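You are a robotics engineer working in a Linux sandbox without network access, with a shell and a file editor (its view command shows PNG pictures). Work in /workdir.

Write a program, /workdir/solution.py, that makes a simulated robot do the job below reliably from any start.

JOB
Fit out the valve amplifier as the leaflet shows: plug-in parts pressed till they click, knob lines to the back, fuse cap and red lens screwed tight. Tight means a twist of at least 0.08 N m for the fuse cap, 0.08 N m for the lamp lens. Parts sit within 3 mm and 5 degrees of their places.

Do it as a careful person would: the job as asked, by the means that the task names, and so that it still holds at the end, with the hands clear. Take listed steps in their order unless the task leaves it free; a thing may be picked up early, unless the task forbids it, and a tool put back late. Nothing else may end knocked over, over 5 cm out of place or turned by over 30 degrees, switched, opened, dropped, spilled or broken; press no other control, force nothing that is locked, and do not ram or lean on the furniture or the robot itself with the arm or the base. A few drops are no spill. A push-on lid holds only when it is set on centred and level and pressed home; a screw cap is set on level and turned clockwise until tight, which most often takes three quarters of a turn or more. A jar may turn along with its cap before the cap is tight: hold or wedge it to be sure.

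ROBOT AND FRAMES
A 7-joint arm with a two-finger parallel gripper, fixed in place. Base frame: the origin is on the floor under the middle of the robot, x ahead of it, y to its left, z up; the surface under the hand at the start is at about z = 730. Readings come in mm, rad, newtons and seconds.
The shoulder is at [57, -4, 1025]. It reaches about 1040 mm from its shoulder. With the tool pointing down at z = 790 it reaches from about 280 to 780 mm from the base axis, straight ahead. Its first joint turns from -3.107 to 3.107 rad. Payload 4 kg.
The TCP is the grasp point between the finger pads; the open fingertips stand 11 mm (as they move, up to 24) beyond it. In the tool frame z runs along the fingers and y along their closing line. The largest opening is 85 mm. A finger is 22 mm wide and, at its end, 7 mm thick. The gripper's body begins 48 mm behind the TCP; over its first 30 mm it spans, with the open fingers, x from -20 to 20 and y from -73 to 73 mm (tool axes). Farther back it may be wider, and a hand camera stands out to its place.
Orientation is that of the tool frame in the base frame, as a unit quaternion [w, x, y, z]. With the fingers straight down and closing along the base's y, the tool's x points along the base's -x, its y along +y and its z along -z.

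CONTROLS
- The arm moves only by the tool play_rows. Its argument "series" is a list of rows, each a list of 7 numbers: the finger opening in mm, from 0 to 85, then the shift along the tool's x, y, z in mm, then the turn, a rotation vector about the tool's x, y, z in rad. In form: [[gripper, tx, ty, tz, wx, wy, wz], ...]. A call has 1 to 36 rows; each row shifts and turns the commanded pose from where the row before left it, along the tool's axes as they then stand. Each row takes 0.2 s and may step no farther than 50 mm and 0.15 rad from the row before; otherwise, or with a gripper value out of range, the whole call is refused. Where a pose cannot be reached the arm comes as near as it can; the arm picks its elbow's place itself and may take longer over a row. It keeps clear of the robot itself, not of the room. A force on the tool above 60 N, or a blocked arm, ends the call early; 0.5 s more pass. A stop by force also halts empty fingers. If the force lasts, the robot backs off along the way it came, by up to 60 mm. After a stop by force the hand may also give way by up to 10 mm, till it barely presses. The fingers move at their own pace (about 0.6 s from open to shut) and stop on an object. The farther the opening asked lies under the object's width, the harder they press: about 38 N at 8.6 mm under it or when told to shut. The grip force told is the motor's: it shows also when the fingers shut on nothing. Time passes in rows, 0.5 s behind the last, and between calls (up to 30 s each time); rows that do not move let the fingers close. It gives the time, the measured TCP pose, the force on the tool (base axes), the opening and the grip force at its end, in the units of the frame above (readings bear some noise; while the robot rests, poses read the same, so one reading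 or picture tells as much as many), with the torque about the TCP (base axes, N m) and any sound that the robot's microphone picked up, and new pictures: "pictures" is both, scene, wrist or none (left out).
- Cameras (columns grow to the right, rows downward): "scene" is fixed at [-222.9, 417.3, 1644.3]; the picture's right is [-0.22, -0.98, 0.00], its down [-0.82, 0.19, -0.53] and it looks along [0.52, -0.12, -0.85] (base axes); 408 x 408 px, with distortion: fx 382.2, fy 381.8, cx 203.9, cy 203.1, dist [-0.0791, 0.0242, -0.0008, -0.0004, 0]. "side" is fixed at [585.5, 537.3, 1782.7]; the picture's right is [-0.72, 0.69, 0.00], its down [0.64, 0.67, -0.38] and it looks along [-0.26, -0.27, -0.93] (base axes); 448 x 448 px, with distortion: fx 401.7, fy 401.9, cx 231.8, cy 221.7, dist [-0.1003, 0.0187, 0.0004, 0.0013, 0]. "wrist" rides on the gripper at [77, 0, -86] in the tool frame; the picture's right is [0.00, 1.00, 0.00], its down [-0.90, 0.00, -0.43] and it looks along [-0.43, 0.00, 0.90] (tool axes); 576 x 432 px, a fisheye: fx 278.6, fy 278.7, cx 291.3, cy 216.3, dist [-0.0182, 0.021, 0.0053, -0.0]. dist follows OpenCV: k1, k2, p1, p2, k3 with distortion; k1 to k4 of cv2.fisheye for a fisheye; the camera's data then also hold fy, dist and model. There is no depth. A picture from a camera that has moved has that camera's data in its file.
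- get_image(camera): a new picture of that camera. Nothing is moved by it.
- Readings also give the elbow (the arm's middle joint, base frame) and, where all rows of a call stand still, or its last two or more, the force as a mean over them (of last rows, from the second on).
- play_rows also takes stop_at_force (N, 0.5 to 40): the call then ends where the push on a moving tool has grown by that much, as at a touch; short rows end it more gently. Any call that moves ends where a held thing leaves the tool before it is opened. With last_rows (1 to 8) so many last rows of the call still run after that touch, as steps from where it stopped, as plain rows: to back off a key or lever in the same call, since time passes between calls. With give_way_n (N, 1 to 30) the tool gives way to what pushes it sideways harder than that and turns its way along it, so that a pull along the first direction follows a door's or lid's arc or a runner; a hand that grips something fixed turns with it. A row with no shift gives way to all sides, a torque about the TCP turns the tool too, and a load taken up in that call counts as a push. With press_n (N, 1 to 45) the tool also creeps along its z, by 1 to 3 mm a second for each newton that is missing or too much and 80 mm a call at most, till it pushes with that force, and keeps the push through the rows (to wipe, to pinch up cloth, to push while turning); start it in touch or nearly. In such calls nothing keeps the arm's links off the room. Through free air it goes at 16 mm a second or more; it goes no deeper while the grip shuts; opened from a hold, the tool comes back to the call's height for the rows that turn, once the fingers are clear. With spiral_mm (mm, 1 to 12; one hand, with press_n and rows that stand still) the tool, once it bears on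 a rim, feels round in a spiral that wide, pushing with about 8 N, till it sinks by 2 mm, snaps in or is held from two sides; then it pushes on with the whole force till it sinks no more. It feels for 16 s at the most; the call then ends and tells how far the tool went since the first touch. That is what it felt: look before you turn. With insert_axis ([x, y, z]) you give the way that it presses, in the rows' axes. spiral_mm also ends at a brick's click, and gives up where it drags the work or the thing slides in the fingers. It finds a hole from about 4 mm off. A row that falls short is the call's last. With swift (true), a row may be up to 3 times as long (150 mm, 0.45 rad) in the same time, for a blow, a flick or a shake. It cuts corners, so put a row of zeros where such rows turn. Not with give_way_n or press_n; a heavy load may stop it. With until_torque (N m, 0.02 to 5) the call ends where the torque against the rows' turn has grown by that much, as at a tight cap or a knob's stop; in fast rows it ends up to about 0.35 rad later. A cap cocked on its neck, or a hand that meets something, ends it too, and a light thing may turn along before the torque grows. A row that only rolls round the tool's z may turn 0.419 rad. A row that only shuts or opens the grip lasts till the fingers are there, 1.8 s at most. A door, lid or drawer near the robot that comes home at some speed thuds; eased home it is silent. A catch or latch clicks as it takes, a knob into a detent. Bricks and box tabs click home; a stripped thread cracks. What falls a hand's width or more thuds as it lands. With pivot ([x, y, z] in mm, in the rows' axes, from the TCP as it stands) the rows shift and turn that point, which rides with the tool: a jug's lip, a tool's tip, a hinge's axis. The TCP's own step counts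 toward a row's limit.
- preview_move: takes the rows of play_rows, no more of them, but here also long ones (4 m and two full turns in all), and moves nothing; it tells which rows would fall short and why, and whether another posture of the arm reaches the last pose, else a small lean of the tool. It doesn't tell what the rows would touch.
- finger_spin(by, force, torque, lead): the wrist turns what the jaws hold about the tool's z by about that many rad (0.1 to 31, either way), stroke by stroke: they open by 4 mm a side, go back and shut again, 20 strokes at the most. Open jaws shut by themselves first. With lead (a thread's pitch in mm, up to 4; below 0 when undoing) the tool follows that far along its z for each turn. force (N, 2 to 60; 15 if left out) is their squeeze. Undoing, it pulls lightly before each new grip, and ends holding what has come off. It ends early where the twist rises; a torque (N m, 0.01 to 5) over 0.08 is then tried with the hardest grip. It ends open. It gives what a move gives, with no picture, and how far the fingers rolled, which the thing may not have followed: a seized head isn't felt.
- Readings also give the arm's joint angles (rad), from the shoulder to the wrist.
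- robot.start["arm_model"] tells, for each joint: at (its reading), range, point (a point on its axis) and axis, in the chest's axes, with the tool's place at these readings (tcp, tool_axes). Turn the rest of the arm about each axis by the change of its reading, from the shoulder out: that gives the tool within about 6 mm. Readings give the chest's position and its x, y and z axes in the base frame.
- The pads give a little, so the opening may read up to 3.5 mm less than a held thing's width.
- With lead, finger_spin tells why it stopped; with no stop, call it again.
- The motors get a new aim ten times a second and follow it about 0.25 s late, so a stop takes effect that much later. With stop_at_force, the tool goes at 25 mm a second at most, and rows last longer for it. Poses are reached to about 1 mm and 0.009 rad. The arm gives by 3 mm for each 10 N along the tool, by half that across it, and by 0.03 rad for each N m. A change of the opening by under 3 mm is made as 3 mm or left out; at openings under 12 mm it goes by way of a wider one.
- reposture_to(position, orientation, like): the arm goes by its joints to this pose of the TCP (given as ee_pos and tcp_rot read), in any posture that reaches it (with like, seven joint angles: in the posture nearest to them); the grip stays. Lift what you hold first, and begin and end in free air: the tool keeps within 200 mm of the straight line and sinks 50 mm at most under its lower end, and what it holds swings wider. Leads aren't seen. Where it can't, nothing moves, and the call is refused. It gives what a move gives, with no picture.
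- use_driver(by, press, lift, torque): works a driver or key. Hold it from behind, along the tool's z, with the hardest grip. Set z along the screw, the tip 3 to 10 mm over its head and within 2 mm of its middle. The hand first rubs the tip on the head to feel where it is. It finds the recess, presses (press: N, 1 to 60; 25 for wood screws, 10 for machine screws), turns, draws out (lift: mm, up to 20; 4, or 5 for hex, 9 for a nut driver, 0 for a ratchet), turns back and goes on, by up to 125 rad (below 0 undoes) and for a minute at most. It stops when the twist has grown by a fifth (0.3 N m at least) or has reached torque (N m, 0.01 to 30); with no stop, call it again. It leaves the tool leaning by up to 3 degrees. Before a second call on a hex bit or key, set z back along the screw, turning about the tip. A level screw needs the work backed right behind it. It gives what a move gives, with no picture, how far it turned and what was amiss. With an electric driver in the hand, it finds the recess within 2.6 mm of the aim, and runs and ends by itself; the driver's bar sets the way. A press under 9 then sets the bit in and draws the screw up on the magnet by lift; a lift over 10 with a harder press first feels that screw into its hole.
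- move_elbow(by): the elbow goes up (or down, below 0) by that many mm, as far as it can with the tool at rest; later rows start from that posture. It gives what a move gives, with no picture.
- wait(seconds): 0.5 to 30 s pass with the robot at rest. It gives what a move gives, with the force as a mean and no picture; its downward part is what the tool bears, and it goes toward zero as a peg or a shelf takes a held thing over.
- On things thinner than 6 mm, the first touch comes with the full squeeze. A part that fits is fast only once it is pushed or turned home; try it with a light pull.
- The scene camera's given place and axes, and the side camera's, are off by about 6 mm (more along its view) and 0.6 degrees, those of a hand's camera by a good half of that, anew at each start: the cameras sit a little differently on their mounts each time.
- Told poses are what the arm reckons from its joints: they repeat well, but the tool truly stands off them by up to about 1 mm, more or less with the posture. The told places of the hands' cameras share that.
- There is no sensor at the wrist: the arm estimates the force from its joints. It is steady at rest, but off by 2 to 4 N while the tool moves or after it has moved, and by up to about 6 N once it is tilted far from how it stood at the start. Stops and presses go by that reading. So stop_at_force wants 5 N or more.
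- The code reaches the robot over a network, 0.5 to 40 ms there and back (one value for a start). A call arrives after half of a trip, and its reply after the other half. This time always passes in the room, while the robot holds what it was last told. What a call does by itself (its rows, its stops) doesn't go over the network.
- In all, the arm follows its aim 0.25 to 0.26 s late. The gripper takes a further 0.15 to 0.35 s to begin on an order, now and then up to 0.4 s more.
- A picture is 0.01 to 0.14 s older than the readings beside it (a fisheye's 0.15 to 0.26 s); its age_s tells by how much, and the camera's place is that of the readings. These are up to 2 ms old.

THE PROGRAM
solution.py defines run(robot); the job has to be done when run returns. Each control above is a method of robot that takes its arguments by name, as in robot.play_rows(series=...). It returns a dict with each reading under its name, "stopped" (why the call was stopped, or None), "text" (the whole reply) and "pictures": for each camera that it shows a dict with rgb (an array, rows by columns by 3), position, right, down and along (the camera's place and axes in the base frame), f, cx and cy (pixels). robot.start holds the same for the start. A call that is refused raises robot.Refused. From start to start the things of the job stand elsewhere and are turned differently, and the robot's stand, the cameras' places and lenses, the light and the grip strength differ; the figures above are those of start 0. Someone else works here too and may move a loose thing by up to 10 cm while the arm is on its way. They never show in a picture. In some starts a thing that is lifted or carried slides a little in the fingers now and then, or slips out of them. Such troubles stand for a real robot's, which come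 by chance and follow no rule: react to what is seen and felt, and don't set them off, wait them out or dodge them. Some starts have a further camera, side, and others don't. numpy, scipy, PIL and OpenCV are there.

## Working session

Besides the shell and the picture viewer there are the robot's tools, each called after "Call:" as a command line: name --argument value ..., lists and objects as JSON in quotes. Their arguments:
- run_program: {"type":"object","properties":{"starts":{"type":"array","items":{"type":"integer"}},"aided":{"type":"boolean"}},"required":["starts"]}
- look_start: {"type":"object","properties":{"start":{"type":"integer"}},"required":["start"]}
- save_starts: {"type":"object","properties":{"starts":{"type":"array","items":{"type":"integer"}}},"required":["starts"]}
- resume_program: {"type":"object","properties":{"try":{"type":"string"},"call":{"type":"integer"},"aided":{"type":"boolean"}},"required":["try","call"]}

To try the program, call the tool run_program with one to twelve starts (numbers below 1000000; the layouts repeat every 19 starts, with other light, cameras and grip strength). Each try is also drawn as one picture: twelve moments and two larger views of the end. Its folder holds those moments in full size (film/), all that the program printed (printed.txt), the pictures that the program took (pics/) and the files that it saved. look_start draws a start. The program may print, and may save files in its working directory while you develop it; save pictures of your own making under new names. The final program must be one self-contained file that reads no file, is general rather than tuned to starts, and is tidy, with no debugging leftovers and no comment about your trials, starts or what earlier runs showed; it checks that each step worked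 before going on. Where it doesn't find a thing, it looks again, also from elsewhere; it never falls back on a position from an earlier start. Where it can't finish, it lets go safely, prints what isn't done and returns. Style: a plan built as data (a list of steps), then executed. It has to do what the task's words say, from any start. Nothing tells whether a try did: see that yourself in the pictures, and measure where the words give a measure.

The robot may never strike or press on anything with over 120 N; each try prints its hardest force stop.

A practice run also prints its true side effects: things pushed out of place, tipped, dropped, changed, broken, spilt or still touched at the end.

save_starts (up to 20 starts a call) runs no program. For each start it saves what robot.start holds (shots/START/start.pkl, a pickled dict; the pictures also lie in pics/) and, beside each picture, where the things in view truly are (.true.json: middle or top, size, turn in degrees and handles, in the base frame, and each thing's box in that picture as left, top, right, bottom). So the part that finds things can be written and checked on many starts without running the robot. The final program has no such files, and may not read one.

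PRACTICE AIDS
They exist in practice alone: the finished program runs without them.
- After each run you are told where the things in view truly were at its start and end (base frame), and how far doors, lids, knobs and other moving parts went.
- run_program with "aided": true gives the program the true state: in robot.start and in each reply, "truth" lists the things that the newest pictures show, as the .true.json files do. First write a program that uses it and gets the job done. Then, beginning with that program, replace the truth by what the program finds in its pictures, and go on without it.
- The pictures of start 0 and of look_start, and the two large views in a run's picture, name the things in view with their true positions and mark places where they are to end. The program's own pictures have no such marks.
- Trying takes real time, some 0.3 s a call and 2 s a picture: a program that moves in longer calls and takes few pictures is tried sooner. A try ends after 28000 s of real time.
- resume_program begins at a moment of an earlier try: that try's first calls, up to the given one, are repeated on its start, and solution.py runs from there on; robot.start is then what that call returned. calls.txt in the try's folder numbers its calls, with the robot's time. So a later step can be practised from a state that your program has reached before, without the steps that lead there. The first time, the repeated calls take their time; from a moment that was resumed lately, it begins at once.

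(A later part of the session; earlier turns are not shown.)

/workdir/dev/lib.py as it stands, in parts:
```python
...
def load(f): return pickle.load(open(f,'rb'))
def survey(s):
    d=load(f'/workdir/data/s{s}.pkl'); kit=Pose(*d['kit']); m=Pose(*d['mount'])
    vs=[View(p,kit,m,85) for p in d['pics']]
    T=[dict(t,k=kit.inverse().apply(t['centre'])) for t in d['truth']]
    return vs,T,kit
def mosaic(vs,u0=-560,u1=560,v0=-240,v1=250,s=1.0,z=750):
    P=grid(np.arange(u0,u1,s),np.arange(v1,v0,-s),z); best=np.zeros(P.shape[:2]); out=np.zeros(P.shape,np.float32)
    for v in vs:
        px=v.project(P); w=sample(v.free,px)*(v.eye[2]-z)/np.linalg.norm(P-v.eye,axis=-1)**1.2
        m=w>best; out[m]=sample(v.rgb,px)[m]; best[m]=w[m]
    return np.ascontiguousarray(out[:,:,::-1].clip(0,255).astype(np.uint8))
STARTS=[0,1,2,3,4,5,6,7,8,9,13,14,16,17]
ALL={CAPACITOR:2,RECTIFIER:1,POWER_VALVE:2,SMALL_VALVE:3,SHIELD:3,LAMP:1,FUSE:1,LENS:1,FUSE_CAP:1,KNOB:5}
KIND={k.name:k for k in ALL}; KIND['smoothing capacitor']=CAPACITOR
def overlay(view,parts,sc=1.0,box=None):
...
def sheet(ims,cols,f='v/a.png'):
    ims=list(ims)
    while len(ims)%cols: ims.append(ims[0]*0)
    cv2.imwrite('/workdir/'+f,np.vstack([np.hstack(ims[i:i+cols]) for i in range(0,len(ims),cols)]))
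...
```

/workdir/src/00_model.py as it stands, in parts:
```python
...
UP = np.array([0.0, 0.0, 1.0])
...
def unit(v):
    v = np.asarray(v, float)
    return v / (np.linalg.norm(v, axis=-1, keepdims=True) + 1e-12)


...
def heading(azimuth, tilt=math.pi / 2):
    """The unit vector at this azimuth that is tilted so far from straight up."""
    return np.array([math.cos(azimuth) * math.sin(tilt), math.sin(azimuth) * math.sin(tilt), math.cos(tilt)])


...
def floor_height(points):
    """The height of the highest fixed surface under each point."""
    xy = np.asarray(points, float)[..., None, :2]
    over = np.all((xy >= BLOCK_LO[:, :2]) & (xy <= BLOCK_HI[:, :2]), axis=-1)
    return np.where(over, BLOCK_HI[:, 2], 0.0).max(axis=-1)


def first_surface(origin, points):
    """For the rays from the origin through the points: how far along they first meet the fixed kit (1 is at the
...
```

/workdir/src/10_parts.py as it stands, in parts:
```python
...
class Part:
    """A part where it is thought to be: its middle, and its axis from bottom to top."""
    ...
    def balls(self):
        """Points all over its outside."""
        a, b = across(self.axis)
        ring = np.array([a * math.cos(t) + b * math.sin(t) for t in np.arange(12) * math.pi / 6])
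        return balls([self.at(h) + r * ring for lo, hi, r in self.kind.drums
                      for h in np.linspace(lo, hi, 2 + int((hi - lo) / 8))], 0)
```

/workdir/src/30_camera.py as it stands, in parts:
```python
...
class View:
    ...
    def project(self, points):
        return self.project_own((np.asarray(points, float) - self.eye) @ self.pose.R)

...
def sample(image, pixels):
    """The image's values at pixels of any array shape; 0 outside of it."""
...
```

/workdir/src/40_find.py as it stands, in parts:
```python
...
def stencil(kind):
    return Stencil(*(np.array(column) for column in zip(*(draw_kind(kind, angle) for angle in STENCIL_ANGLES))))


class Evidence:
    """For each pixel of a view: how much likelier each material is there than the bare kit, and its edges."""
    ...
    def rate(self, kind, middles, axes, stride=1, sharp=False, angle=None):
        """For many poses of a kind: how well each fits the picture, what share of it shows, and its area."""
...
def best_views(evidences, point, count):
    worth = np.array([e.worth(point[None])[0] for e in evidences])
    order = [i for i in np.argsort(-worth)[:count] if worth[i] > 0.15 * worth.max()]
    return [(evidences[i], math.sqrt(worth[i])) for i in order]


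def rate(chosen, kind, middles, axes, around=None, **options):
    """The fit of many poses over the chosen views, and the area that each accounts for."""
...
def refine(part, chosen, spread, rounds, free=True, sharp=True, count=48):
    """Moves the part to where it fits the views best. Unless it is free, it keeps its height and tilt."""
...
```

```bash
cd /workdir && cat src/40_find.py dev/lib.py dev/tfind.py dev/survey_run.py
```

```text
# ---------------------------------------------------------------- finding parts

MAT_COLOUR = np.array([71.0, 93.0, 77.0])
# Each material is a few blobs in (brightness, warmth, pinkness), given by their middles and spreads.
COLOURS = {
    'mat': ((4.46, -0.04, -0.21, 0.15, 0.025, 0.025), (4.0, -0.02, -0.19, 0.35, 0.04, 0.04)),
    'table': ((5.25, 0.15, -0.09, 0.12, 0.035, 0.025), (4.9, 0.18, -0.07, 0.3, 0.04, 0.03), (5.45, 0.06, -0.08, 0.08, 0.05, 0.03)),
    'rack': ((5.15, 0.26, -0.08, 0.15, 0.04, 0.03), (4.6, 0.3, -0.05, 0.4, 0.06, 0.04)),
    'chassis': ((5.2, 0.07, -0.04, 0.15, 0.025, 0.02), (4.7, 0.07, -0.05, 0.35, 0.04, 0.04)),
    'blue': ((4.4, -0.55, 0.15, 0.4, 0.15, 0.1),),
    'stripe': ((4.9, -0.25, 0.08, 0.3, 0.12, 0.07),),
    'red': ((4.0, 0.7, 0.65, 0.35, 0.2, 0.2),),
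    'dark red': ((3.3, 0.55, 0.55, 0.35, 0.2, 0.2),),
    'brown': ((4.4, 0.42, 0.2, 0.4, 0.1, 0.08),),
    'black': ((3.8, 0.0, 0.0, 0.4, 0.06, 0.05),),
    'hollow': ((3.4, 0.03, 0.0, 0.5, 0.08, 0.06),),
    'metal': ((5.1, 0.0, 0.0, 0.35, 0.05, 0.04),),
    'brass': ((4.7, 0.5, -0.17, 0.4, 0.15, 0.1),),
    'frosted': ((5.05, 0.07, -0.05, 0.2, 0.04, 0.04),),
    'plate': ((4.2, 0.0, 0.0, 0.3, 0.04, 0.04),),
    'getter': ((4.3, 0.0, -0.02, 0.5, 0.06, 0.06),),
    'pins': ((4.5, 0.02, -0.05, 0.6, 0.08, 0.08),),
    'glass': ((4.3, -0.02, -0.12, 0.25, 0.04, 0.05), (4.95, 0.1, -0.06, 0.25, 0.05, 0.04)),
}
GROUNDS = ('table', 'mat', 'rack', 'chassis')
MATERIALS = [name for name in COLOURS if name not in GROUNDS] + ['mirror', 'outside']
STENCIL_ANGLES = np.radians(np.arange(0, 180.1, 7.5))
SPOTS, EDGES = 192, 96


@dataclass
class Stencil:
    """What a kind looks like from each of the STENCIL_ANGLES to its axis. Points are given along the axis, toward
    the camera and sideways, from the part's middle."""
    spots: np.ndarray
    materials: np.ndarray
    area: np.ndarray
    edges: np.ndarray
    tangents: np.ndarray


def draw_kind(kind, angle, pixel=0.5):
    """Draws a kind as seen from this angle to its axis: its spots, their materials, its area, its edges."""
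    to_picture = np.array([[math.sin(angle), -math.cos(angle), 0], [0, 0, 1], [math.cos(angle), math.sin(angle), 0]])
    surface, material, edges = [], [], []
    for name, *line in kind.skin:
        line = np.reshape(line, (-1, 2)) - [kind.length / 2, 0]
        for a, b in zip(line, line[1:]):
            h, r = np.linspace(a, b, 2 + int(np.linalg.norm(b - a) / (0.7 * pixel))).T[:, :, None]
            t = np.linspace(0, math.pi, 2 + int(max(a[1], b[1]) * math.pi / (0.7 * pixel)))
            surface.append(np.stack([h + 0 * t, r * np.cos(t), r * np.sin(t)], axis=-1).reshape(-1, 3))
            material.append(np.full(len(surface[-1]), MATERIALS.index(name)))
            slope = (b[1] - a[1]) * math.cos(angle) / ((b[0] - a[0]) * math.sin(angle) + 1e-9)
            if abs(slope) < 1 and a[0] != b[0]:
                ends = [np.array([h, r * slope, r * math.sqrt(1 - slope ** 2)]) for h, r in (a, b)]
                count = 1 + int(abs(b[0] - a[0]) * math.sin(angle) / 1.5)
                edges += [[*(ends[0] + (ends[1] - ends[0]) * (i + 0.5) / count), *unit(ends[1] - ends[0])] for i in range(count)]
        for h, r in line[line[:, 1] > 0]:
            for t in (np.arange(int(2 * r)) + 0.5) * math.pi / int(2 * r):
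                tangent = np.array([0, -math.sin(t), math.cos(t)])
                if np.linalg.norm((to_picture @ tangent)[:2]) > 0.4:
                    edges.append([h, r * math.cos(t), r * math.sin(t), *tangent])
    surface, material, edges = np.vstack(surface), np.concatenate(material), np.array(edges)
    flat = surface @ to_picture.T
    offset, outside = int((kind.length / 2 + 28) / pixel), MATERIALS.index('outside')

    def cell(p):
        return np.rint(p[:, 0] / pixel).astype(int) + offset, np.abs(np.rint(p[:, 1] / pixel)).astype(int)

    depth = flat[:, 2] - 1000 * (material == MATERIALS.index('glass'))
    order = np.argsort(depth)
    shown = np.full((2 * offset, 60), -1)
    shown[cell(flat[order])] = order
    label = np.where(shown >= 0, material[shown], outside)
    away = cv2.distanceTransform((shown < 0).astype(np.uint8), cv2.DIST_L2, 5) * pixel
    rows, columns = np.nonzero((away == 0) | ((away > 1.2) & (away < 3)))
    order = np.lexsort((columns * (-1) ** (rows // 6), rows // 6, label[rows, columns]))
    pick = order[((np.arange(SPOTS) + 0.5) / SPOTS * len(order)).astype(int)]
    rows, columns = rows[pick], columns[pick]
    _, nearest = cKDTree(flat[::7, :2]).query(np.column_stack([rows - offset, columns]) * pixel)
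    spot_depth = np.where(shown[rows, columns] >= 0, flat[shown[rows, columns], 2], flat[::7][nearest, 2])
    spots = np.column_stack([(rows - offset) * pixel, columns * pixel * (-1) ** np.arange(SPOTS), spot_depth]) @ to_picture

    at, normal = edges[:, :3] @ to_picture.T, unit((edges[:, 3:] @ to_picture.T)[:, 1::-1] * [1, -1])
    sides = [cell(at[:, :2] + normal * step) for step in (0.8, -0.8)]
    behind = np.minimum(*[np.where(shown[side] >= 0, depth[shown[side]], -1000) for side in sides])
    edges = edges[(label[sides[0]] != label[sides[1]]) & (behind < at[:, 2] + 2.5)]
    edges = edges[np.linspace(0, len(edges) - 1, EDGES // 2).astype(int)]
    edges = np.vstack([edges, edges * [1, 1, -1, 1, 1, -1]])
    return spots, label[rows, columns], 2 * (shown >= 0).sum() * pixel ** 2, edges[:, :3], edges[:, 3:]


@functools.lru_cache(maxsize=None)
def stencil(kind):
    return Stencil(*(np.array(column) for column in zip(*(draw_kind(kind, angle) for angle in STENCIL_ANGLES))))


class Evidence:
    """For each pixel of a view: how much likelier each material is there than the bare kit, and its edges."""

    def __init__(self, view):
        self.view = view
        height, width = view.free.shape
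        rays = view.rays(grid(np.arange(1, width, 3), np.arange(1, height, 3), 0)[..., :2])
        reach, which = first_surface(view.eye, view.eye + rays)
        hit = view.eye + rays * np.minimum(reach, 2000)[..., None]
        plain = (which >= 0) & (which < len(GROUNDS)) & (hit[..., 0] < OTHER_THINGS[0][0])
        for x, y, radius in RACK_HOLES:
            plain &= np.hypot(hit[..., 0] - x, hit[..., 1] - y) > radius + 2
        for s in SOCKETS:
            for z in (CHASSIS_TOP, (CHASSIS_TOP + s.rim) / 2, s.rim):
                plain &= np.linalg.norm(np.cross([s.x, s.y, z] - view.eye, rays), axis=-1) > s.outer + 4

        def enlarged(image):
            return cv2.resize(image.astype(np.float32), (width, height), interpolation=cv2.INTER_NEAREST)

        self.depth = enlarged(cv2.dilate(np.minimum(reach, 2000).astype(np.float32), np.ones((2, 2)))) * (view.free > 0)
        self.colour = np.log(cv2.GaussianBlur(view.rgb, (0, 0), 0.6) * self.balance(view, enlarged(np.where(plain, which, -1))) + 6)
        r, g, b = np.moveaxis(self.colour, -1, 0)
        self.features = features = [(r + g + b) / 3, (r - b) / 2, (r + b) / 2 - g]
        density = {name: sum(np.exp(-0.5 * sum(((f - m) / s) ** 2 for f, m, s in zip(features, blob, blob[3:]))) / math.prod(blob[3:])
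                             for blob in blobs) / len(blobs) for name, blobs in COLOURS.items()}
        anything = sum(density.values()) / len(density)

        def around(mask):
            return enlarged(cv2.dilate(mask.astype(np.uint8), np.ones((3, 3), np.uint8)))

        bare = np.maximum.reduce([density[name] * around(which == i) for i, name in enumerate(GROUNDS)] + [3 * anything * around(~plain)])
        density['mirror'] = 0.7 * bare + 0.3 * density['metal']
        odds = [np.log((density[name] + 8) / (bare + 8)).clip(-3, 3) / 3 for name in MATERIALS[:-1]]
        self.foreground = np.maximum.reduce(odds) * view.free
        self.odds = np.stack(odds + [0.15 - np.maximum(self.foreground, 0)]).astype(np.float32)
        dx, dy = (cv2.Sobel(self.colour, cv2.CV_32F, *order, scale=1 / 8) for order in ((1, 0), (0, 1)))
        self.tensor = np.dstack([(dx * dx).mean(axis=2), (dx * dy).mean(axis=2), (dy * dy).mean(axis=2)])

    @staticmethod
    def balance(view, which):
        """Gains that give the mat, or else the chassis or table, its usual colour."""
        for block, usual in ((1, MAT_COLOUR), (3, [190, 186, 166]), (0, [213, 200, 157])):
            pixels = view.rgb[(which == block) & (view.free > 0)]
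            if len(pixels) > 3000:
                return (usual / np.median(pixels[::5], axis=0)).astype(np.float32)
        return np.ones(3, np.float32)

    def explain(self, part):
        """Takes away the evidence that this part accounts for."""
        mask = np.zeros(self.depth.shape, np.uint8)
        cv2.fillConvexPoly(mask, cv2.convexHull(np.rint(self.view.project(part.balls()[:, :3])).astype(np.int32)), 1)
        mask = cv2.dilate(mask, np.ones((3, 3), np.uint8)) > 0
        self.odds[:-1, mask] = np.minimum(self.odds[:-1, mask], 0)
        self.odds[-1, mask] = self.foreground[mask] = 0

    def worth(self, points):
        """How well this view shows these places."""
        offset = points - self.view.eye
        distance = np.linalg.norm(offset, axis=-1)
        shown = sample(self.depth, self.view.project(points)) > distance - 3
        return shown * (200 / distance) ** 3 * np.maximum(-offset[..., 2] / distance, 0.1)

    def rate(self, kind, middles, axes, stride=1, sharp=False, angle=None):
        """For many poses of a kind: how well each fits the picture, what share of it shows, and its area."""
        view, shape = self.view, stencil(kind)
        toward = view.eye - middles
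        distance = np.linalg.norm(toward, axis=1, keepdims=True)
        cosine = np.clip((axes * toward).sum(axis=1) / distance[:, 0], -1, 1)
        front = unit(toward / distance - axes * cosine[:, None] + 1e-6)
        frames = (np.stack([axes, front, np.cross(axes, front)], axis=1) @ view.pose.R).astype(np.float32)
        centre = (-toward @ view.pose.R)[:, None].astype(np.float32)
        index = np.rint(np.arccos(cosine if angle is None else cosine * 0 + angle) / STENCIL_ANGLES[1]).astype(int)

        def seen(points):
            own = points[index].astype(np.float32) @ frames + centre
            pixels = view.project_own(own)
            column = np.clip(pixels[..., 0] + 0.5, 0, self.depth.shape[1] - 1).astype(np.int32)
            row = np.clip(pixels[..., 1] + 0.5, 0, self.depth.shape[0] - 1).astype(np.int32)
            inside = (row > 0) & (row < self.depth.shape[0] - 1) & (column > 0) & (column < self.depth.shape[1] - 1)
            return pixels, row, column, inside & (self.depth[row, column] > np.linalg.norm(own, axis=-1) - 4)

        _, row, column, shown = seen(shape.spots[:, ::stride])
        fit = (self.odds[shape.materials[index, ::stride], row, column] * shown).mean(axis=1)
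        if sharp:
            pixels, _, _, edge_shown = seen(shape.edges)
            x, y = np.moveaxis(unit(seen(shape.edges + shape.tangents)[0] - pixels), -1, 0)
            xx, xy, yy = np.moveaxis(sample(self.tensor, pixels), -1, 0)
            normal, along = xx * y * y - 2 * xy * x * y + yy * x * x, xx * x * x + 2 * xy * x * y + yy * y * y
            strength = np.sqrt(np.maximum(normal - along, 0))
            fit = fit + (strength / (strength + 0.08) * edge_shown).mean(axis=1)
        return fit, shown.mean(axis=1), shape.area[index]


def best_views(evidences, point, count):
    worth = np.array([e.worth(point[None])[0] for e in evidences])
    order = [i for i in np.argsort(-worth)[:count] if worth[i] > 0.15 * worth.max()]
    return [(evidences[i], math.sqrt(worth[i])) for i in order]


def rate(chosen, kind, middles, axes, around=None, **options):
    """The fit of many poses over the chosen views, and the area that each accounts for."""
    total, shown, area = 0, 0, 0
    for evidence, weight in chosen:
        angle = None if around is None else around.axis @ unit(evidence.view.eye - around.middle)
        fit, share, size = evidence.rate(kind, middles, axes, angle=angle, **options)
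        total, shown, area = total + weight * fit, shown + weight * np.maximum(share, 0.75), area + weight * size
    return total / shown, area / sum(weight for _, weight in chosen)


def resting_poses(kind, places):
    """The ways in which a part can rest with its middle over these places: middles [place, way] and axes [way]."""
    tilt, height = math.radians(kind.rest[0]), kind.rest[1]
    count = 24 if kind.length > 60 else 16
    axes = [heading(2 * math.pi * i / count, tilt) for i in range(count)] + [UP, -UP]
    heights = [height] * count + [kind.length / 2] * 2
    for tilt in (math.radians(35), math.radians(120)):
        axes += [heading(i * math.pi / 6, tilt) for i in range(12)]
        heights += [kind.length / 2 * abs(math.cos(tilt)) * 0.6 + height * 0.6] * 12
    middles = places[:, None] * [1, 1, 0] + UP * (floor_height(places)[:, None] + np.array(heights))[..., None]
    return middles, np.array(axes)


def refine(part, chosen, spread, rounds, free=True, sharp=True, count=48):
    """Moves the part to where it fits the views best. Unless it is free, it keeps its height and tilt."""
    random = np.random.default_rng(1)
    start, lever = part, max(part.kind.length / 2.5, 8)
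    basis = np.array(across(part.axis))
    mask = np.ones(5) if free else np.array([1, 1, 0, 0, abs(part.axis[2]) < 0.99])
    mean, root = np.zeros(5), np.diag(mask * spread)

    def poses(values):
        axes = unit(start.axis + values[:, 3:] @ basis / lever)
        if not free and mask[4]:
            axes = unit(axes * [1, 1, 0]) * math.sqrt(1 - start.axis[2] ** 2) + UP * start.axis[2]
        return start.middle + values[:, :3], axes

    for _ in range(rounds):
        noise = random.standard_normal((count // 2, 5))
        values = mean + np.vstack([noise, -noise]) @ root.T
        fit, _ = rate(chosen, part.kind, *poses(values), around=part, sharp=sharp, stride=1 if sharp else 2)
        elite = values[np.argsort(-fit)[:count // 5]]
        spread_now = (elite - mean).T @ (elite - mean) / len(elite)
        root = np.linalg.cholesky(0.6 * spread_now + 0.3 * root @ root.T + 1e-9 * np.eye(5)) * mask[:, None]
        mean = elite.mean(axis=0)
        (middle,), (axis,) = poses(mean[None])
        part = replace(part, middle=middle, axis=axis)
    return replace(part, score=float(rate(chosen, part.kind, part.middle[None], part.axis[None], sharp=True)[0][0]))


def at_rest(part):
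    """The nearest pose in which the part rests flat or stands, if there is one close by."""
    kind, floor = part.kind, float(floor_height(part.middle))
    if abs(part.axis[2]) > 0.96:
        axis, height = UP * np.sign(part.axis[2]), kind.length / 2
        if any(math.hypot(part.middle[0] - x, part.middle[1] - y) < 4 and kind.drums[0][2] < r for x, y, r in RACK_HOLES):
            floor = max(MAT_TOP, RACK_TOP - kind.drums[0][1])
    else:
        axis, height = heading(math.atan2(part.axis[1], part.axis[0]), math.radians(kind.rest[0])), kind.rest[1]
    if angle_between(axis, part.axis) > 0.45 or abs(floor + height - part.middle[2]) > 9:
        return None
    return replace(part, middle=np.array([*part.middle[:2], floor + height]), axis=axis)


def settle(part, evidences):
    """The part's exact pose: resting if the views allow that, else leaning."""
    chosen = best_views(evidences, part.middle, 4)
    if not chosen:
        return replace(part, score=0.0)
    free = refine(part, chosen, 1.5, 9)
    flat = at_rest(free)
    if flat:
        flat = refine(flat, chosen, 0.8, 6, free=False, count=30)
        if flat.score > free.score - 0.06:
            return flat
    return free


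def candidates(kind, evidences, places, limit):
    """Poses near the places in which a part of this kind may be, roughly fitted."""
    worth = np.array([e.worth(places) for e in evidences])
    worth *= worth >= np.sort(worth, axis=0)[-min(2, len(evidences))]
    reach = np.ones((9, 9), np.uint8)
    keyed = 0
    middles, axes = resting_poses(kind, places)
    for evidence, weight in zip(evidences, worth):
        if weight.any():
            key = cv2.blur(np.maximum(evidence.odds[MATERIALS.index(kind.key)], 0), (5, 5))
            size = int(kind.length * 0.4 * evidence.view.focal[0] / (evidence.view.eye[2] - MAT_TOP)) * 2 + 1
            keyed = keyed + (weight > 0) * sample(cv2.dilate(key, np.ones((size, size), np.uint8)), evidence.view.project(places))
    keep = np.flatnonzero(keyed > 0.3)
    fit = np.zeros((len(places), len(axes)))
    for evidence, weight in zip(evidences, worth):
        use = keep[weight[keep] > 0]
        if len(use):
            value = evidence.rate(kind, middles[use].reshape(-1, 3), np.tile(axes, (len(use), 1)), stride=5)[0]
            fit[use] += value.reshape(len(use), -1) * (weight[use] / worth[:, use].sum(axis=0))[:, None]
    fit[:, -24:] -= 0.05
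    found = []
    while len(found) < limit and fit.size and fit.max() > 0.08:
        i, j = np.unravel_index(fit.argmax(), fit.shape)
        part = Part(kind, middles[i, j], axes[j])
        near = np.linalg.norm(places - places[i], axis=1) < max(12, kind.length * 0.3)
        fit[np.ix_(near, axes @ axes[j] > 0.3)] = 0
        fit[near] -= 0.08
        chosen = best_views(evidences, part.middle, 3)
        if chosen:
            found.append(refine(part, chosen, 2.5, 5, sharp=False, count=40))
    return found


def find_parts(evidences, wanted, area, known=()):
    """Looks for parts within the area (x from, to, y from, to), at most as many of each kind as are wanted.
    The known parts are those that are not looked for."""
    for evidence in evidences:
        for part in known:
            evidence.explain(part)
    places = grid(np.arange(area[0], area[1], 4.0), np.arange(area[2], area[3], 4.0), 0).reshape(-1, 3)
    places[:, 2] = floor_height(places) + 9
    places = places[(places[:, 2] > TABLE_TOP) & (places[:, 2] < CHASSIS_TOP + 20)]
    worth = np.array([e.worth(places) for e in evidences]) ** 2
    strength = np.array([sample(cv2.dilate(cv2.blur(e.foreground, (3, 3)), np.ones((5, 5), np.uint8)), e.view.project(places)) for e in evidences])
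    places = places[(worth * strength).sum(axis=0) > 0.4 * worth.sum(axis=0)]
    wanted = dict(wanted)
    pool = [part for kind, count in wanted.items() if count and len(places) for part in candidates(kind, evidences, places, 4 + 3 * count)]
    found = []

    def merit(part):
        chosen = best_views(evidences, part.middle, 3)
        if not chosen:
            return 0.0
        (fit,), (size,) = rate(chosen, part.kind, part.middle[None], part.axis[None])
        return fit * size ** 0.35 * (fit > 0.15)

    merits = [merit(part) for part in pool]
    while pool and max(merits) > 0:
        first = pool[int(np.argmax(merits))]
        rivals = [p for p, m in zip(pool, merits) if m > 0.7 * max(merits) and np.linalg.norm(p.middle - first.middle) < 12]
        rivals += [replace(first, axis=-first.axis)]
        part = max((settle(p, evidences) for p in rivals), key=lambda p: p.score * stencil(p.kind).area.mean() ** 0.2)
        found.append(part)
        wanted[part.kind] -= 1
        for evidence in evidences:
            evidence.explain(part)
        kept = [(p, merit(p) if np.linalg.norm(p.middle - part.middle) < 130 else m) for p, m in zip(pool, merits)
                if wanted[p.kind] and p is not first and np.linalg.norm(p.middle - part.middle) > 8]
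        pool, merits = [p for p, _ in kept], [m for _, m in kept]
    return found

import glob,sys,pickle,time,os
for f in sorted(glob.glob('/workdir/src/*.py')): exec(compile(open(f).read(),f,'exec'))
np.set_printoptions(precision=2,suppress=True,linewidth=200)
sys.path.insert(0,'/workdir/dev')
def load(f): return pickle.load(open(f,'rb'))
def survey(s):
    d=load(f'/workdir/data/s{s}.pkl'); kit=Pose(*d['kit']); m=Pose(*d['mount'])
    vs=[View(p,kit,m,85) for p in d['pics']]
    T=[dict(t,k=kit.inverse().apply(t['centre'])) for t in d['truth']]
    return vs,T,kit
def mosaic(vs,u0=-560,u1=560,v0=-240,v1=250,s=1.0,z=750):
    P=grid(np.arange(u0,u1,s),np.arange(v1,v0,-s),z); best=np.zeros(P.shape[:2]); out=np.zeros(P.shape,np.float32)
    for v in vs:
        px=v.project(P); w=sample(v.free,px)*(v.eye[2]-z)/np.linalg.norm(P-v.eye,axis=-1)**1.2
        m=w>best; out[m]=sample(v.rgb,px)[m]; best[m]=w[m]
    return np.ascontiguousarray(out[:,:,::-1].clip(0,255).astype(np.uint8))
STARTS=[0,1,2,3,4,5,6,7,8,9,13,14,16,17]
ALL={CAPACITOR:2,RECTIFIER:1,POWER_VALVE:2,SMALL_VALVE:3,SHIELD:3,LAMP:1,FUSE:1,LENS:1,FUSE_CAP:1,KNOB:5}
KIND={k.name:k for k in ALL}; KIND['smoothing capacitor']=CAPACITOR
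def overlay(view,parts,sc=1.0,box=None):
    im=np.ascontiguousarray(view.rgb[:,:,::-1].clip(0,255).astype(np.uint8)); o=np.zeros(2)
    if box is not None:
        c=view.project(box[0]); n=int(box[1]*view.focal[0]/np.linalg.norm(box[0]-view.eye)); im=cv2.getRectSubPix(im,(n,n),tuple(c.tolist())); o=c-(n-1)/2; sc=box[2]/n
    im=cv2.resize(im,None,fx=sc,fy=sc,interpolation=cv2.INTER_CUBIC)
    if box is not None: im=cv2.resize(im,(box[2],box[2]))
    for p in parts:
        d=unit(view.eye-p.middle); c=p.axis@d; f=unit(d-p.axis*c+1e-6); F=np.stack([p.axis,f,np.cross(p.axis,f)])
        e=stencil(p.kind).edges[int(round(np.arccos(np.clip(c,-1,1))/STENCIL_ANGLES[1]))]@F+p.middle
        for q in (view.project(e)-o+.5)*sc-.5:
            x,y=int(round(q[0])),int(round(q[1]))
            if 0<=x<im.shape[1] and 0<=y<im.shape[0]: im[y,x]=(255,0,255)
        q=(view.project(p.at(p.kind.length))-o+.5)*sc-.5; cv2.circle(im,(int(q[0]),int(q[1])),2,(0,255,255),-1)
    return im
def sheet(ims,cols,f='v/a.png'):
    ims=list(ims)
    while len(ims)%cols: ims.append(ims[0]*0)
    cv2.imwrite('/workdir/'+f,np.vstack([np.hstack(ims[i:i+cols]) for i in range(0,len(ims),cols)]))
def tiltof(p): return np.degrees(np.arccos(np.clip(p.axis[2],-1,1)))
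exec(open('/workdir/dev/lib.py').read())
from multiprocessing import Pool
cv2.setNumThreads(1)
def one(s):
    vs,T,kit=survey(s); t0=time.time()
    ev=[Evidence(v) for v in vs]; t1=time.time()
    F=find_parts(ev,ALL,(-580,580,-222,260)); t2=time.time()
    out=['== %d: %d found, %.1f+%.1f s'%(s,len(F),t1-t0,t2-t1)]; used=set(); E=[]
    for t in T:
        k=KIND[t['name']]; c=[p for p in F if p.kind is k and np.linalg.norm(p.middle-t['k'])<12]
        if not c: out.append('  MISS %s %s tilt %d'%(k.name,t['k'],t['tilt'])); continue
        p=c[0]; used.add(id(p)); e=p.middle-t['k']; E.append((k.name,*e,tiltof(p)-t['tilt'],p.score))
        if np.linalg.norm(e)>3 or (abs(tiltof(p)-t['tilt'])>6): out.append('  off %s %s e %s tilt %d/%d sc %.2f'%(k.name,t['k'],e,tiltof(p),t['tilt'],p.score))
    for p in F:
        if id(p) not in used and not (p.kind is KNOB and p.axis[2]>.999 and 120<p.middle[0]<330 and p.middle[1]<-40): out.append('  EXTRA %s %s tilt %d sc %.2f'%(p.kind.name,p.middle,tiltof(p),p.score))
    pickle.dump([(p.kind.name,p.middle,p.axis,p.score,id(p) in used) for p in F],open(f'data/f{s}.pkl','wb'))
    return '\n'.join(out),E
if __name__=='__main__':
    for k in ALL: stencil(k)
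    S=[int(a) for a in sys.argv[1:]] or STARTS; EE=[]
    with Pool(2) as P:
        for o,E in P.imap(one,S): print(o); EE+=E
    for k in ALL:
        e=np.array([x[1:] for x in EE if x[0]==k.name])
        if len(e): print(k.name,len(e),'med|e|',np.median(np.abs(e[:,:4]),0),'score',e[:,4].min().round(2),np.median(e[:,4]).round(2))
import pickle
def run(robot):
    arm = Arm(robot); eyes = Eyes(arm)
    arm.kit, fit = locate_kit([robot.start['pictures']['scene']])
    unknown = Obstacles(boxes=[(-560, 560, -222, 250, 730, 815), (-360, -210, -30, 95, 730, 860)])
    views = [eyes.look([0, 10, 803], 250, unknown)]
    shift, score = match_rings(views[0], 40)
    arm.kit = arm.kit @ shift
    for slant, roll in (((0, 0), 1.4), ((-0.45, -0.2), 0.5), ((0, -0.5), 0), ((0.45, -0.2), -0.5), ((0, 0), -1.4)):
        views.append(eyes.look([0, 10, 803], 215, unknown, slant, roll))
    arm.kit, eyes.mount_error, agree = calibrate(views, arm.kit)
    print('%.2f %.2f' % (math.degrees(math.atan2(arm.kit.R[1, 0], arm.kit.R[0, 0])), agree))
    for x, y in ((90, -140), (270, -140), (450, -130), (450, 90), (270, 70), (-270, 70), (-450, 70), (-450, -130), (-270, -140), (-90, -140)):
        views.append(eyes.look([x, y, 742], 250, unknown))
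    T = {}
    for t in TRUTH: T[(t['name'], tuple(t['centre']))] = t
    pickle.dump(dict(kit=(arm.kit.p, arm.kit.R), mount=(eyes.mount_error.p, eyes.mount_error.R), pics=[v.picture for v in views], truth=list(T.values())), open('survey.pkl', 'wb'))
TRUTH = []
def snap(self):
    o = self.arm.robot.get_image(camera='wrist'); TRUTH.extend(o.get('truth') or [])
    return View(o['pictures']['wrist'], self.arm.kit, self.mount_error, self.arm.gap)
Eyes.snap = snap
```

```bash
cd /workdir && export OMP_NUM_THREADS=1 && cat > /tmp/a.py <<'E'
exec(open('/workdir/dev/lib.py').read())
vs,T,kit=survey(5)
cv2.imwrite('v/a.png',mosaic(vs[6:],s=0.75))
for t in T: print(t['name'],t['k'],t['tilt'],t.get('yaw'))
print(T[0])
E
python /tmp/a.py
```

```text
fuse [-324.7  -144.39  757.86] 0 -45.0
small valve [-140.15 -129.48  751.86] 90 176.0
valve shield [229.63  -5.63 773.86] 0 -45.0
small valve [-164.18 -170.5   752.86] 90 9.0
valve shield [284.78  -5.61 773.86] 0 -45.0
small valve [  21.09 -181.76  751.86] 90 123.0
valve shield [408.54 -58.61 749.86] 101 -163.0
power valve [-408.19   16.81  745.86] 91 144.0
power valve [-358.72  110.16  757.86] 92 41.0
rectifier valve [-252.66  131.4   761.86] 85 18.0
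smoothing capacitor [214.05  66.49 759.86] 90 15.0
smoothing capacitor [401.44  38.97 752.86] 77 -7.0
pilot lamp [-386.94  -92.08  735.86] 96 163.0
fuse cap [435.41 -43.04 740.86] 180 -148.0
lamp lens [ 339.98 -138.53  756.86] 0 -45.0
control knob [ 227.55 -137.86  750.86] 0 -20.0
control knob [ 284.12 -137.84  750.86] 0 -85.0
{'name': 'fuse', 'centre': [104.0, 450.0, 758.0], 'size': [6.0, 6.0, 32.0], 'yaw': -45.0, 'tilt': 0, 'foot_top_z': [742.0, 774.0], 'k': array([-324.7 , -144.39,  757.86])}
```

View /workdir/v/a.png

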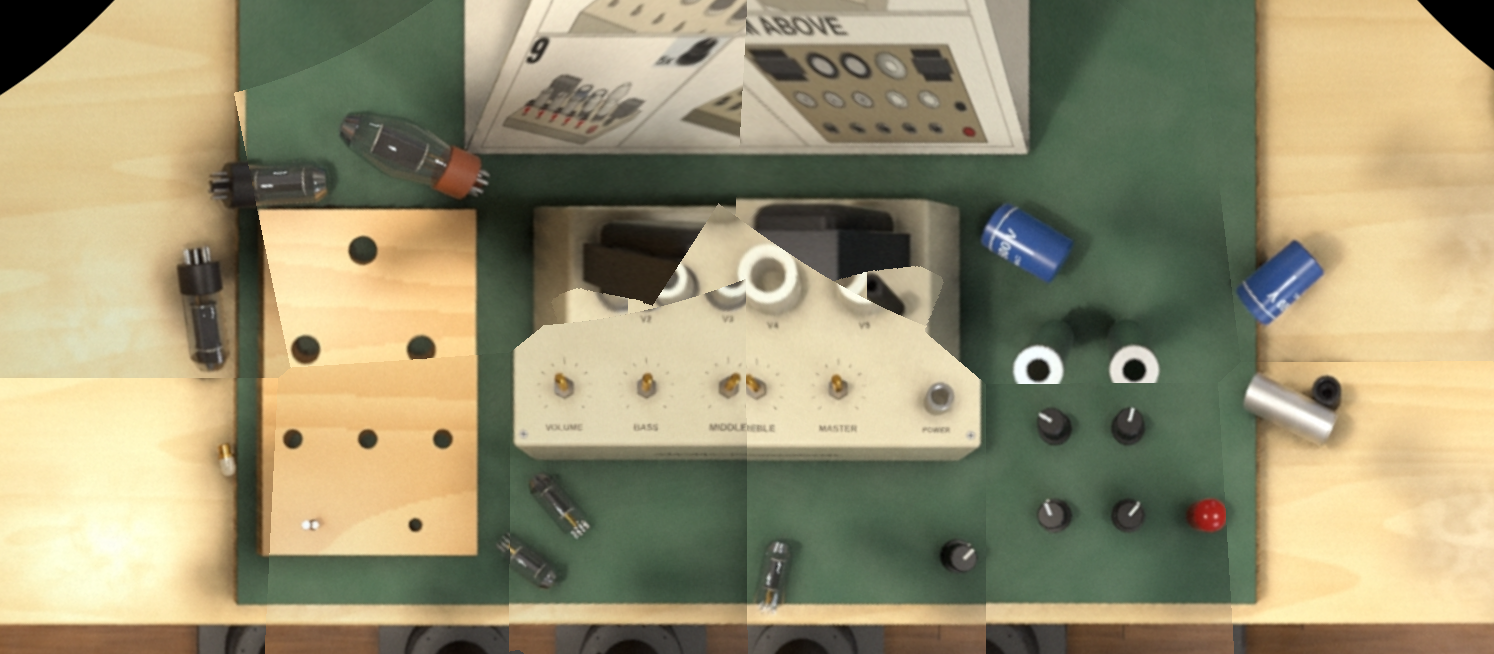

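```bash
cd /workdir && export OMP_NUM_THREADS=1 && cat > dev/label.py <<'E'
exec(open('/workdir/dev/lib.py').read())
from multiprocessing import Pool
cv2.setNumThreads(1)
def one(s):
    vs,T,kit=survey(s); ev=[Evidence(v) for v in vs]; out=[]
    ky=np.degrees(np.arctan2(kit.R[1,0],kit.R[0,0]))
    for t in T:
        k=KIND[t['name']]; ch=best_views(ev,t['k'],4)
        if not ch: continue
        az=np.radians(np.arange(0,360,3)); ax=np.array([heading(a,np.radians(t['tilt'])) for a in az])
        f,_=rate(ch,k,np.tile(t['k'],(len(ax),1)),ax,sharp=True)
        p=Part(k,t['k'],ax[f.argmax()]); p0=p
        p=refine(p,ch,0.7,7,free=False)
        out.append((k.name,p.middle,p.axis,p.score,t['k'],t['tilt'],(np.degrees(np.arctan2(p.axis[1],p.axis[0]))+ky-t['yaw'])%360))
    return s,out
if __name__=='__main__':
    for k in ALL: stencil(k)
    with Pool(2) as P: L=dict(P.map(one,STARTS))
    pickle.dump(L,open('data/labels.pkl','wb'))
    for k in ALL:
        r=[(s,o) for s in L for o in L[s] if o[0]==k.name]
        print(k.name,len(r),'score',np.percentile([o[3] for s,o in r],[0,25,50,100]),'d',np.percentile([np.linalg.norm(o[1]-o[4]) for s,o in r],[50,90,100]))
        print('   ',' '.join('%d'%o[6] for s,o in r if 20<o[5]<160))
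E
time python dev/label.py
```

```text
capacitor 28 score [0.77 0.91 0.95 1.09] d [1.1  1.64 2.27]
    90 180 89 92 88 270 90 270 89 87 90 182 91 265 270 270 269 87 89 90 269 90 89 270 270 90 89 271
rectifier valve 14 score [0.23 0.29 0.4  0.77] d [1.1  1.75 1.88]
    252 95 252 252 108 338
power valve 28 score [0.31 0.37 0.75 0.88] d [1.13 2.38 3.59]
    81 284 50 82 281 339 345 88 276 271 272 91 90 276 277 265 270 90
small valve 42 score [0.25 0.48 0.61 0.94] d [1.08 2.06 3.07]
    269 294 90 268 89 268 269 88 271 269 269 270 90 269 89 268 269 271 274 273 270 269 269 270 270 87 89 269 269 270 271 269 270 267 270 269 269 270 268 270 269 191
valve shield 42 score [0.37 0.93 1.07 1.3 ] d [0.9  1.69 2.4 ]
    89 270 266 269 269 90 270 269 90 268 91 90 88 90 92 269 91 268 90 271 89 90 90 90 91 272 89 269 88 89 89 269 89 268 268 270
pilot lamp 14 score [0.57 0.75 0.93 1.  ] d [1.3  1.62 1.72]
    295 65 294 66 64 72 63 65 292 98 65 65 263
fuse 14 score [0.1  0.13 0.16 0.24] d [1.33 1.89 2.24]
    
lamp lens 14 score [0.85 0.9  0.94 1.06] d [1.06 2.02 2.04]
    89 85 266 90 89 268
fuse cap 14 score [0.8  0.82 0.87 1.05] d [0.91 1.64 1.78]
    269
control knob 30 score [0.8  0.91 0.92 1.04] d [1.08 2.16 2.84]
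    
real	0m24.916s
user	0m39.910s
sys	0m1.503s
```

```bash
cd /workdir && export OMP_NUM_THREADS=1 && cat > dev/crops.py <<'E'
exec(open('/workdir/dev/lib.py').read())
L=load('data/labels.pkl'); name=sys.argv[1]; n=int(sys.argv[2]); size=int(sys.argv[3]); ov=int(sys.argv[4]); skip=int(sys.argv[5]) if len(sys.argv)>5 else 0
ims=[]
for s in STARTS:
    vs,T,kit=survey(s)
    for o in L[s]:
        if not o[0].startswith(name): continue
        k=KIND[o[0]]; p=Part(k,o[1],o[2])
        def w(v):
            d=p.middle-v.eye; px=v.project(p.balls()[:,:3]); 
            return (sample(v.free,px).mean())**4*(200/np.linalg.norm(d))**3
        v=max(vs,key=w)
        im=overlay(v,[p] if ov else [],box=(p.middle,k.length*1.25+10,size))
        cv2.putText(im,'%d %.2f'%(s,o[3]),(3,12),0,.45,(0,255,255),1); ims.append(im)
    if len(ims)>=n+skip: break
sheet(ims[skip:skip+n],1500//size)
E
python dev/crops.py rect 14 300 1
```

```text
(no output)
```

View /workdir/v/a.png

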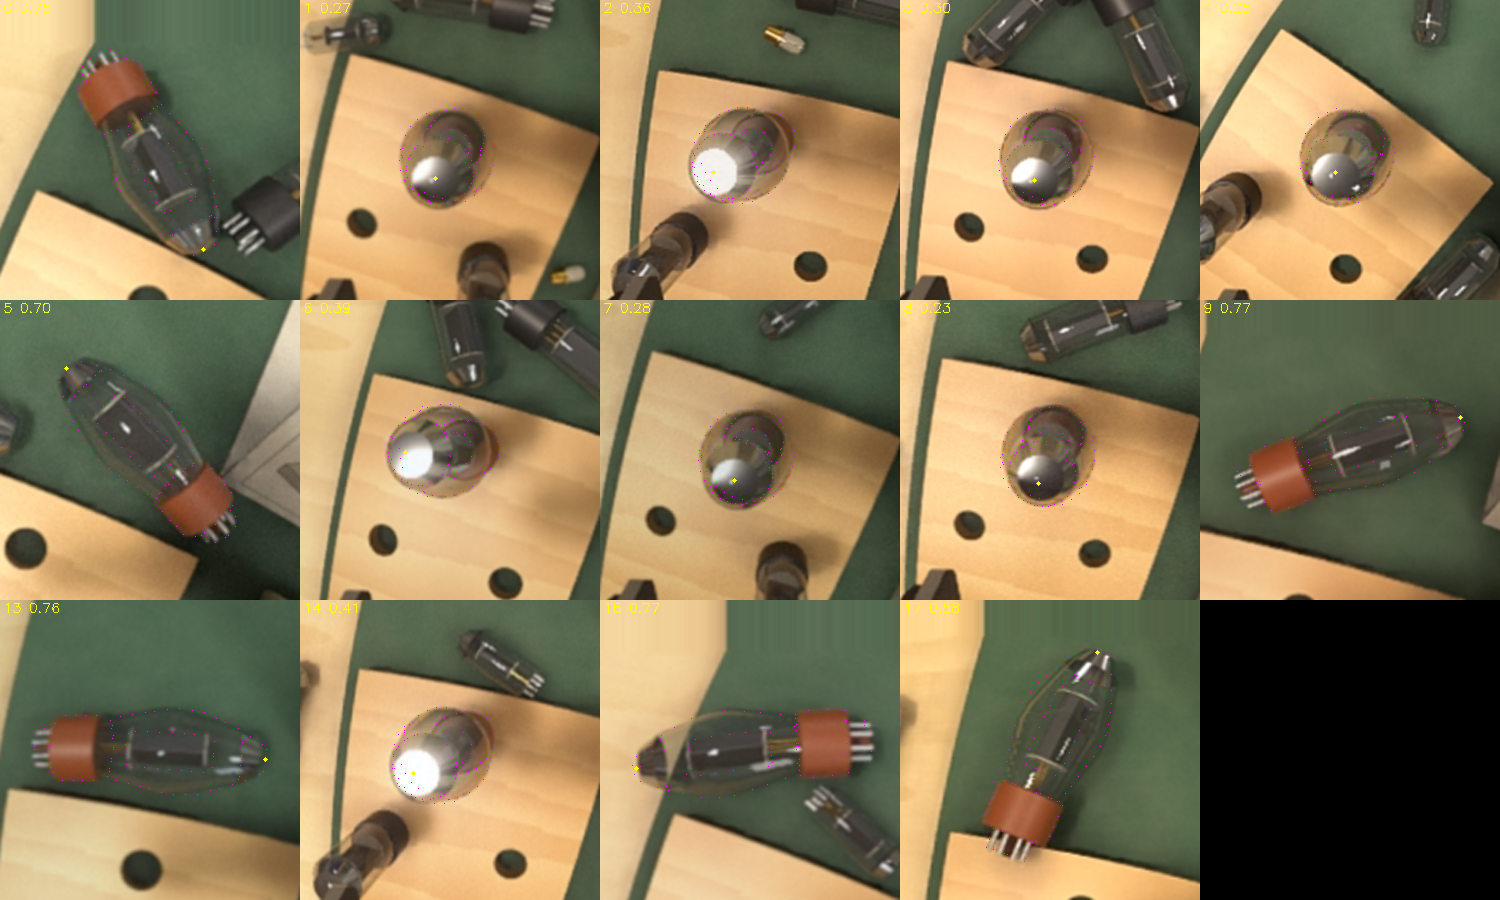

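```bash
cd /workdir && export OMP_NUM_THREADS=1 && cat > dev/avg.py <<'E'
exec(open('/workdir/dev/lib.py').read())
L=load('data/labels.pkl'); acc={}
for s in STARTS:
    vs,T,kit=survey(s)
    for o in L[s]:
        k=KIND[o[0]]; p=Part(k,o[1],o[2])
        for v in vs:
            d=v.eye-p.middle; dist=np.linalg.norm(d); d/=dist
            if abs(d@p.axis)>0.3 or dist>330: continue
            pts=p.balls()[:,:3]
            if sample(v.free,v.project(pts)).min()<.99 or (first_surface(v.eye,pts+UP*3)[0]<0.99).any(): continue
            side=unit(np.cross(p.axis,d)); R=max(x[2] for x in k.drums)+4
            H,W=np.meshgrid(np.arange(-5,k.length+5,.125),np.arange(-R,R,.125))
            im=sample(v.rgb,v.project(p.at(0)+H[...,None]*p.axis+W[...,None]*side))
            acc.setdefault((k.name,int(floor_height(p.middle))>735),[]).append(im)
out=np.zeros((1100,1500,3),np.uint8); y=0;x=0;rowh=0
for key in [('rectifier valve',True),('power valve',True),('small valve',True),('small valve',False),('pilot lamp',True),('fuse',True),('lamp lens',True),('fuse cap',False),('capacitor',True)]:
    if key not in acc: print('none',key); continue
    im=np.ascontiguousarray((np.mean(acc[key],0)[:,:,::-1]*1.5).clip(0,255).astype(np.uint8)); print(key,len(acc[key]))
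    for h in range(0,120,5): cv2.line(im,(40+h*8,0),(40+h*8,14 if h%10==0 else 7),(0,255,255))
    for r in range(-20,21,5): cv2.line(im,(0,im.shape[0]//2+r*8),(14 if r%10==0 else 7,im.shape[0]//2+r*8),(0,255,255))
    if x+im.shape[1]>1500: x=0;y+=rowh;rowh=0
    if y+im.shape[0]>1100: break
    out[y:y+im.shape[0],x:x+im.shape[1]]=im; x+=im.shape[1]+4; rowh=max(rowh,im.shape[0]+4)
cv2.imwrite('v/a.png',out)
E
python dev/avg.py
```

```text
('rectifier valve', True) 7
('power valve', True) 9
('small valve', True) 35
('small valve', False) 10
('pilot lamp', True) 14
none ('fuse', True)
('lamp lens', True) 6
('fuse cap', False) 2
('capacitor', True) 26
```

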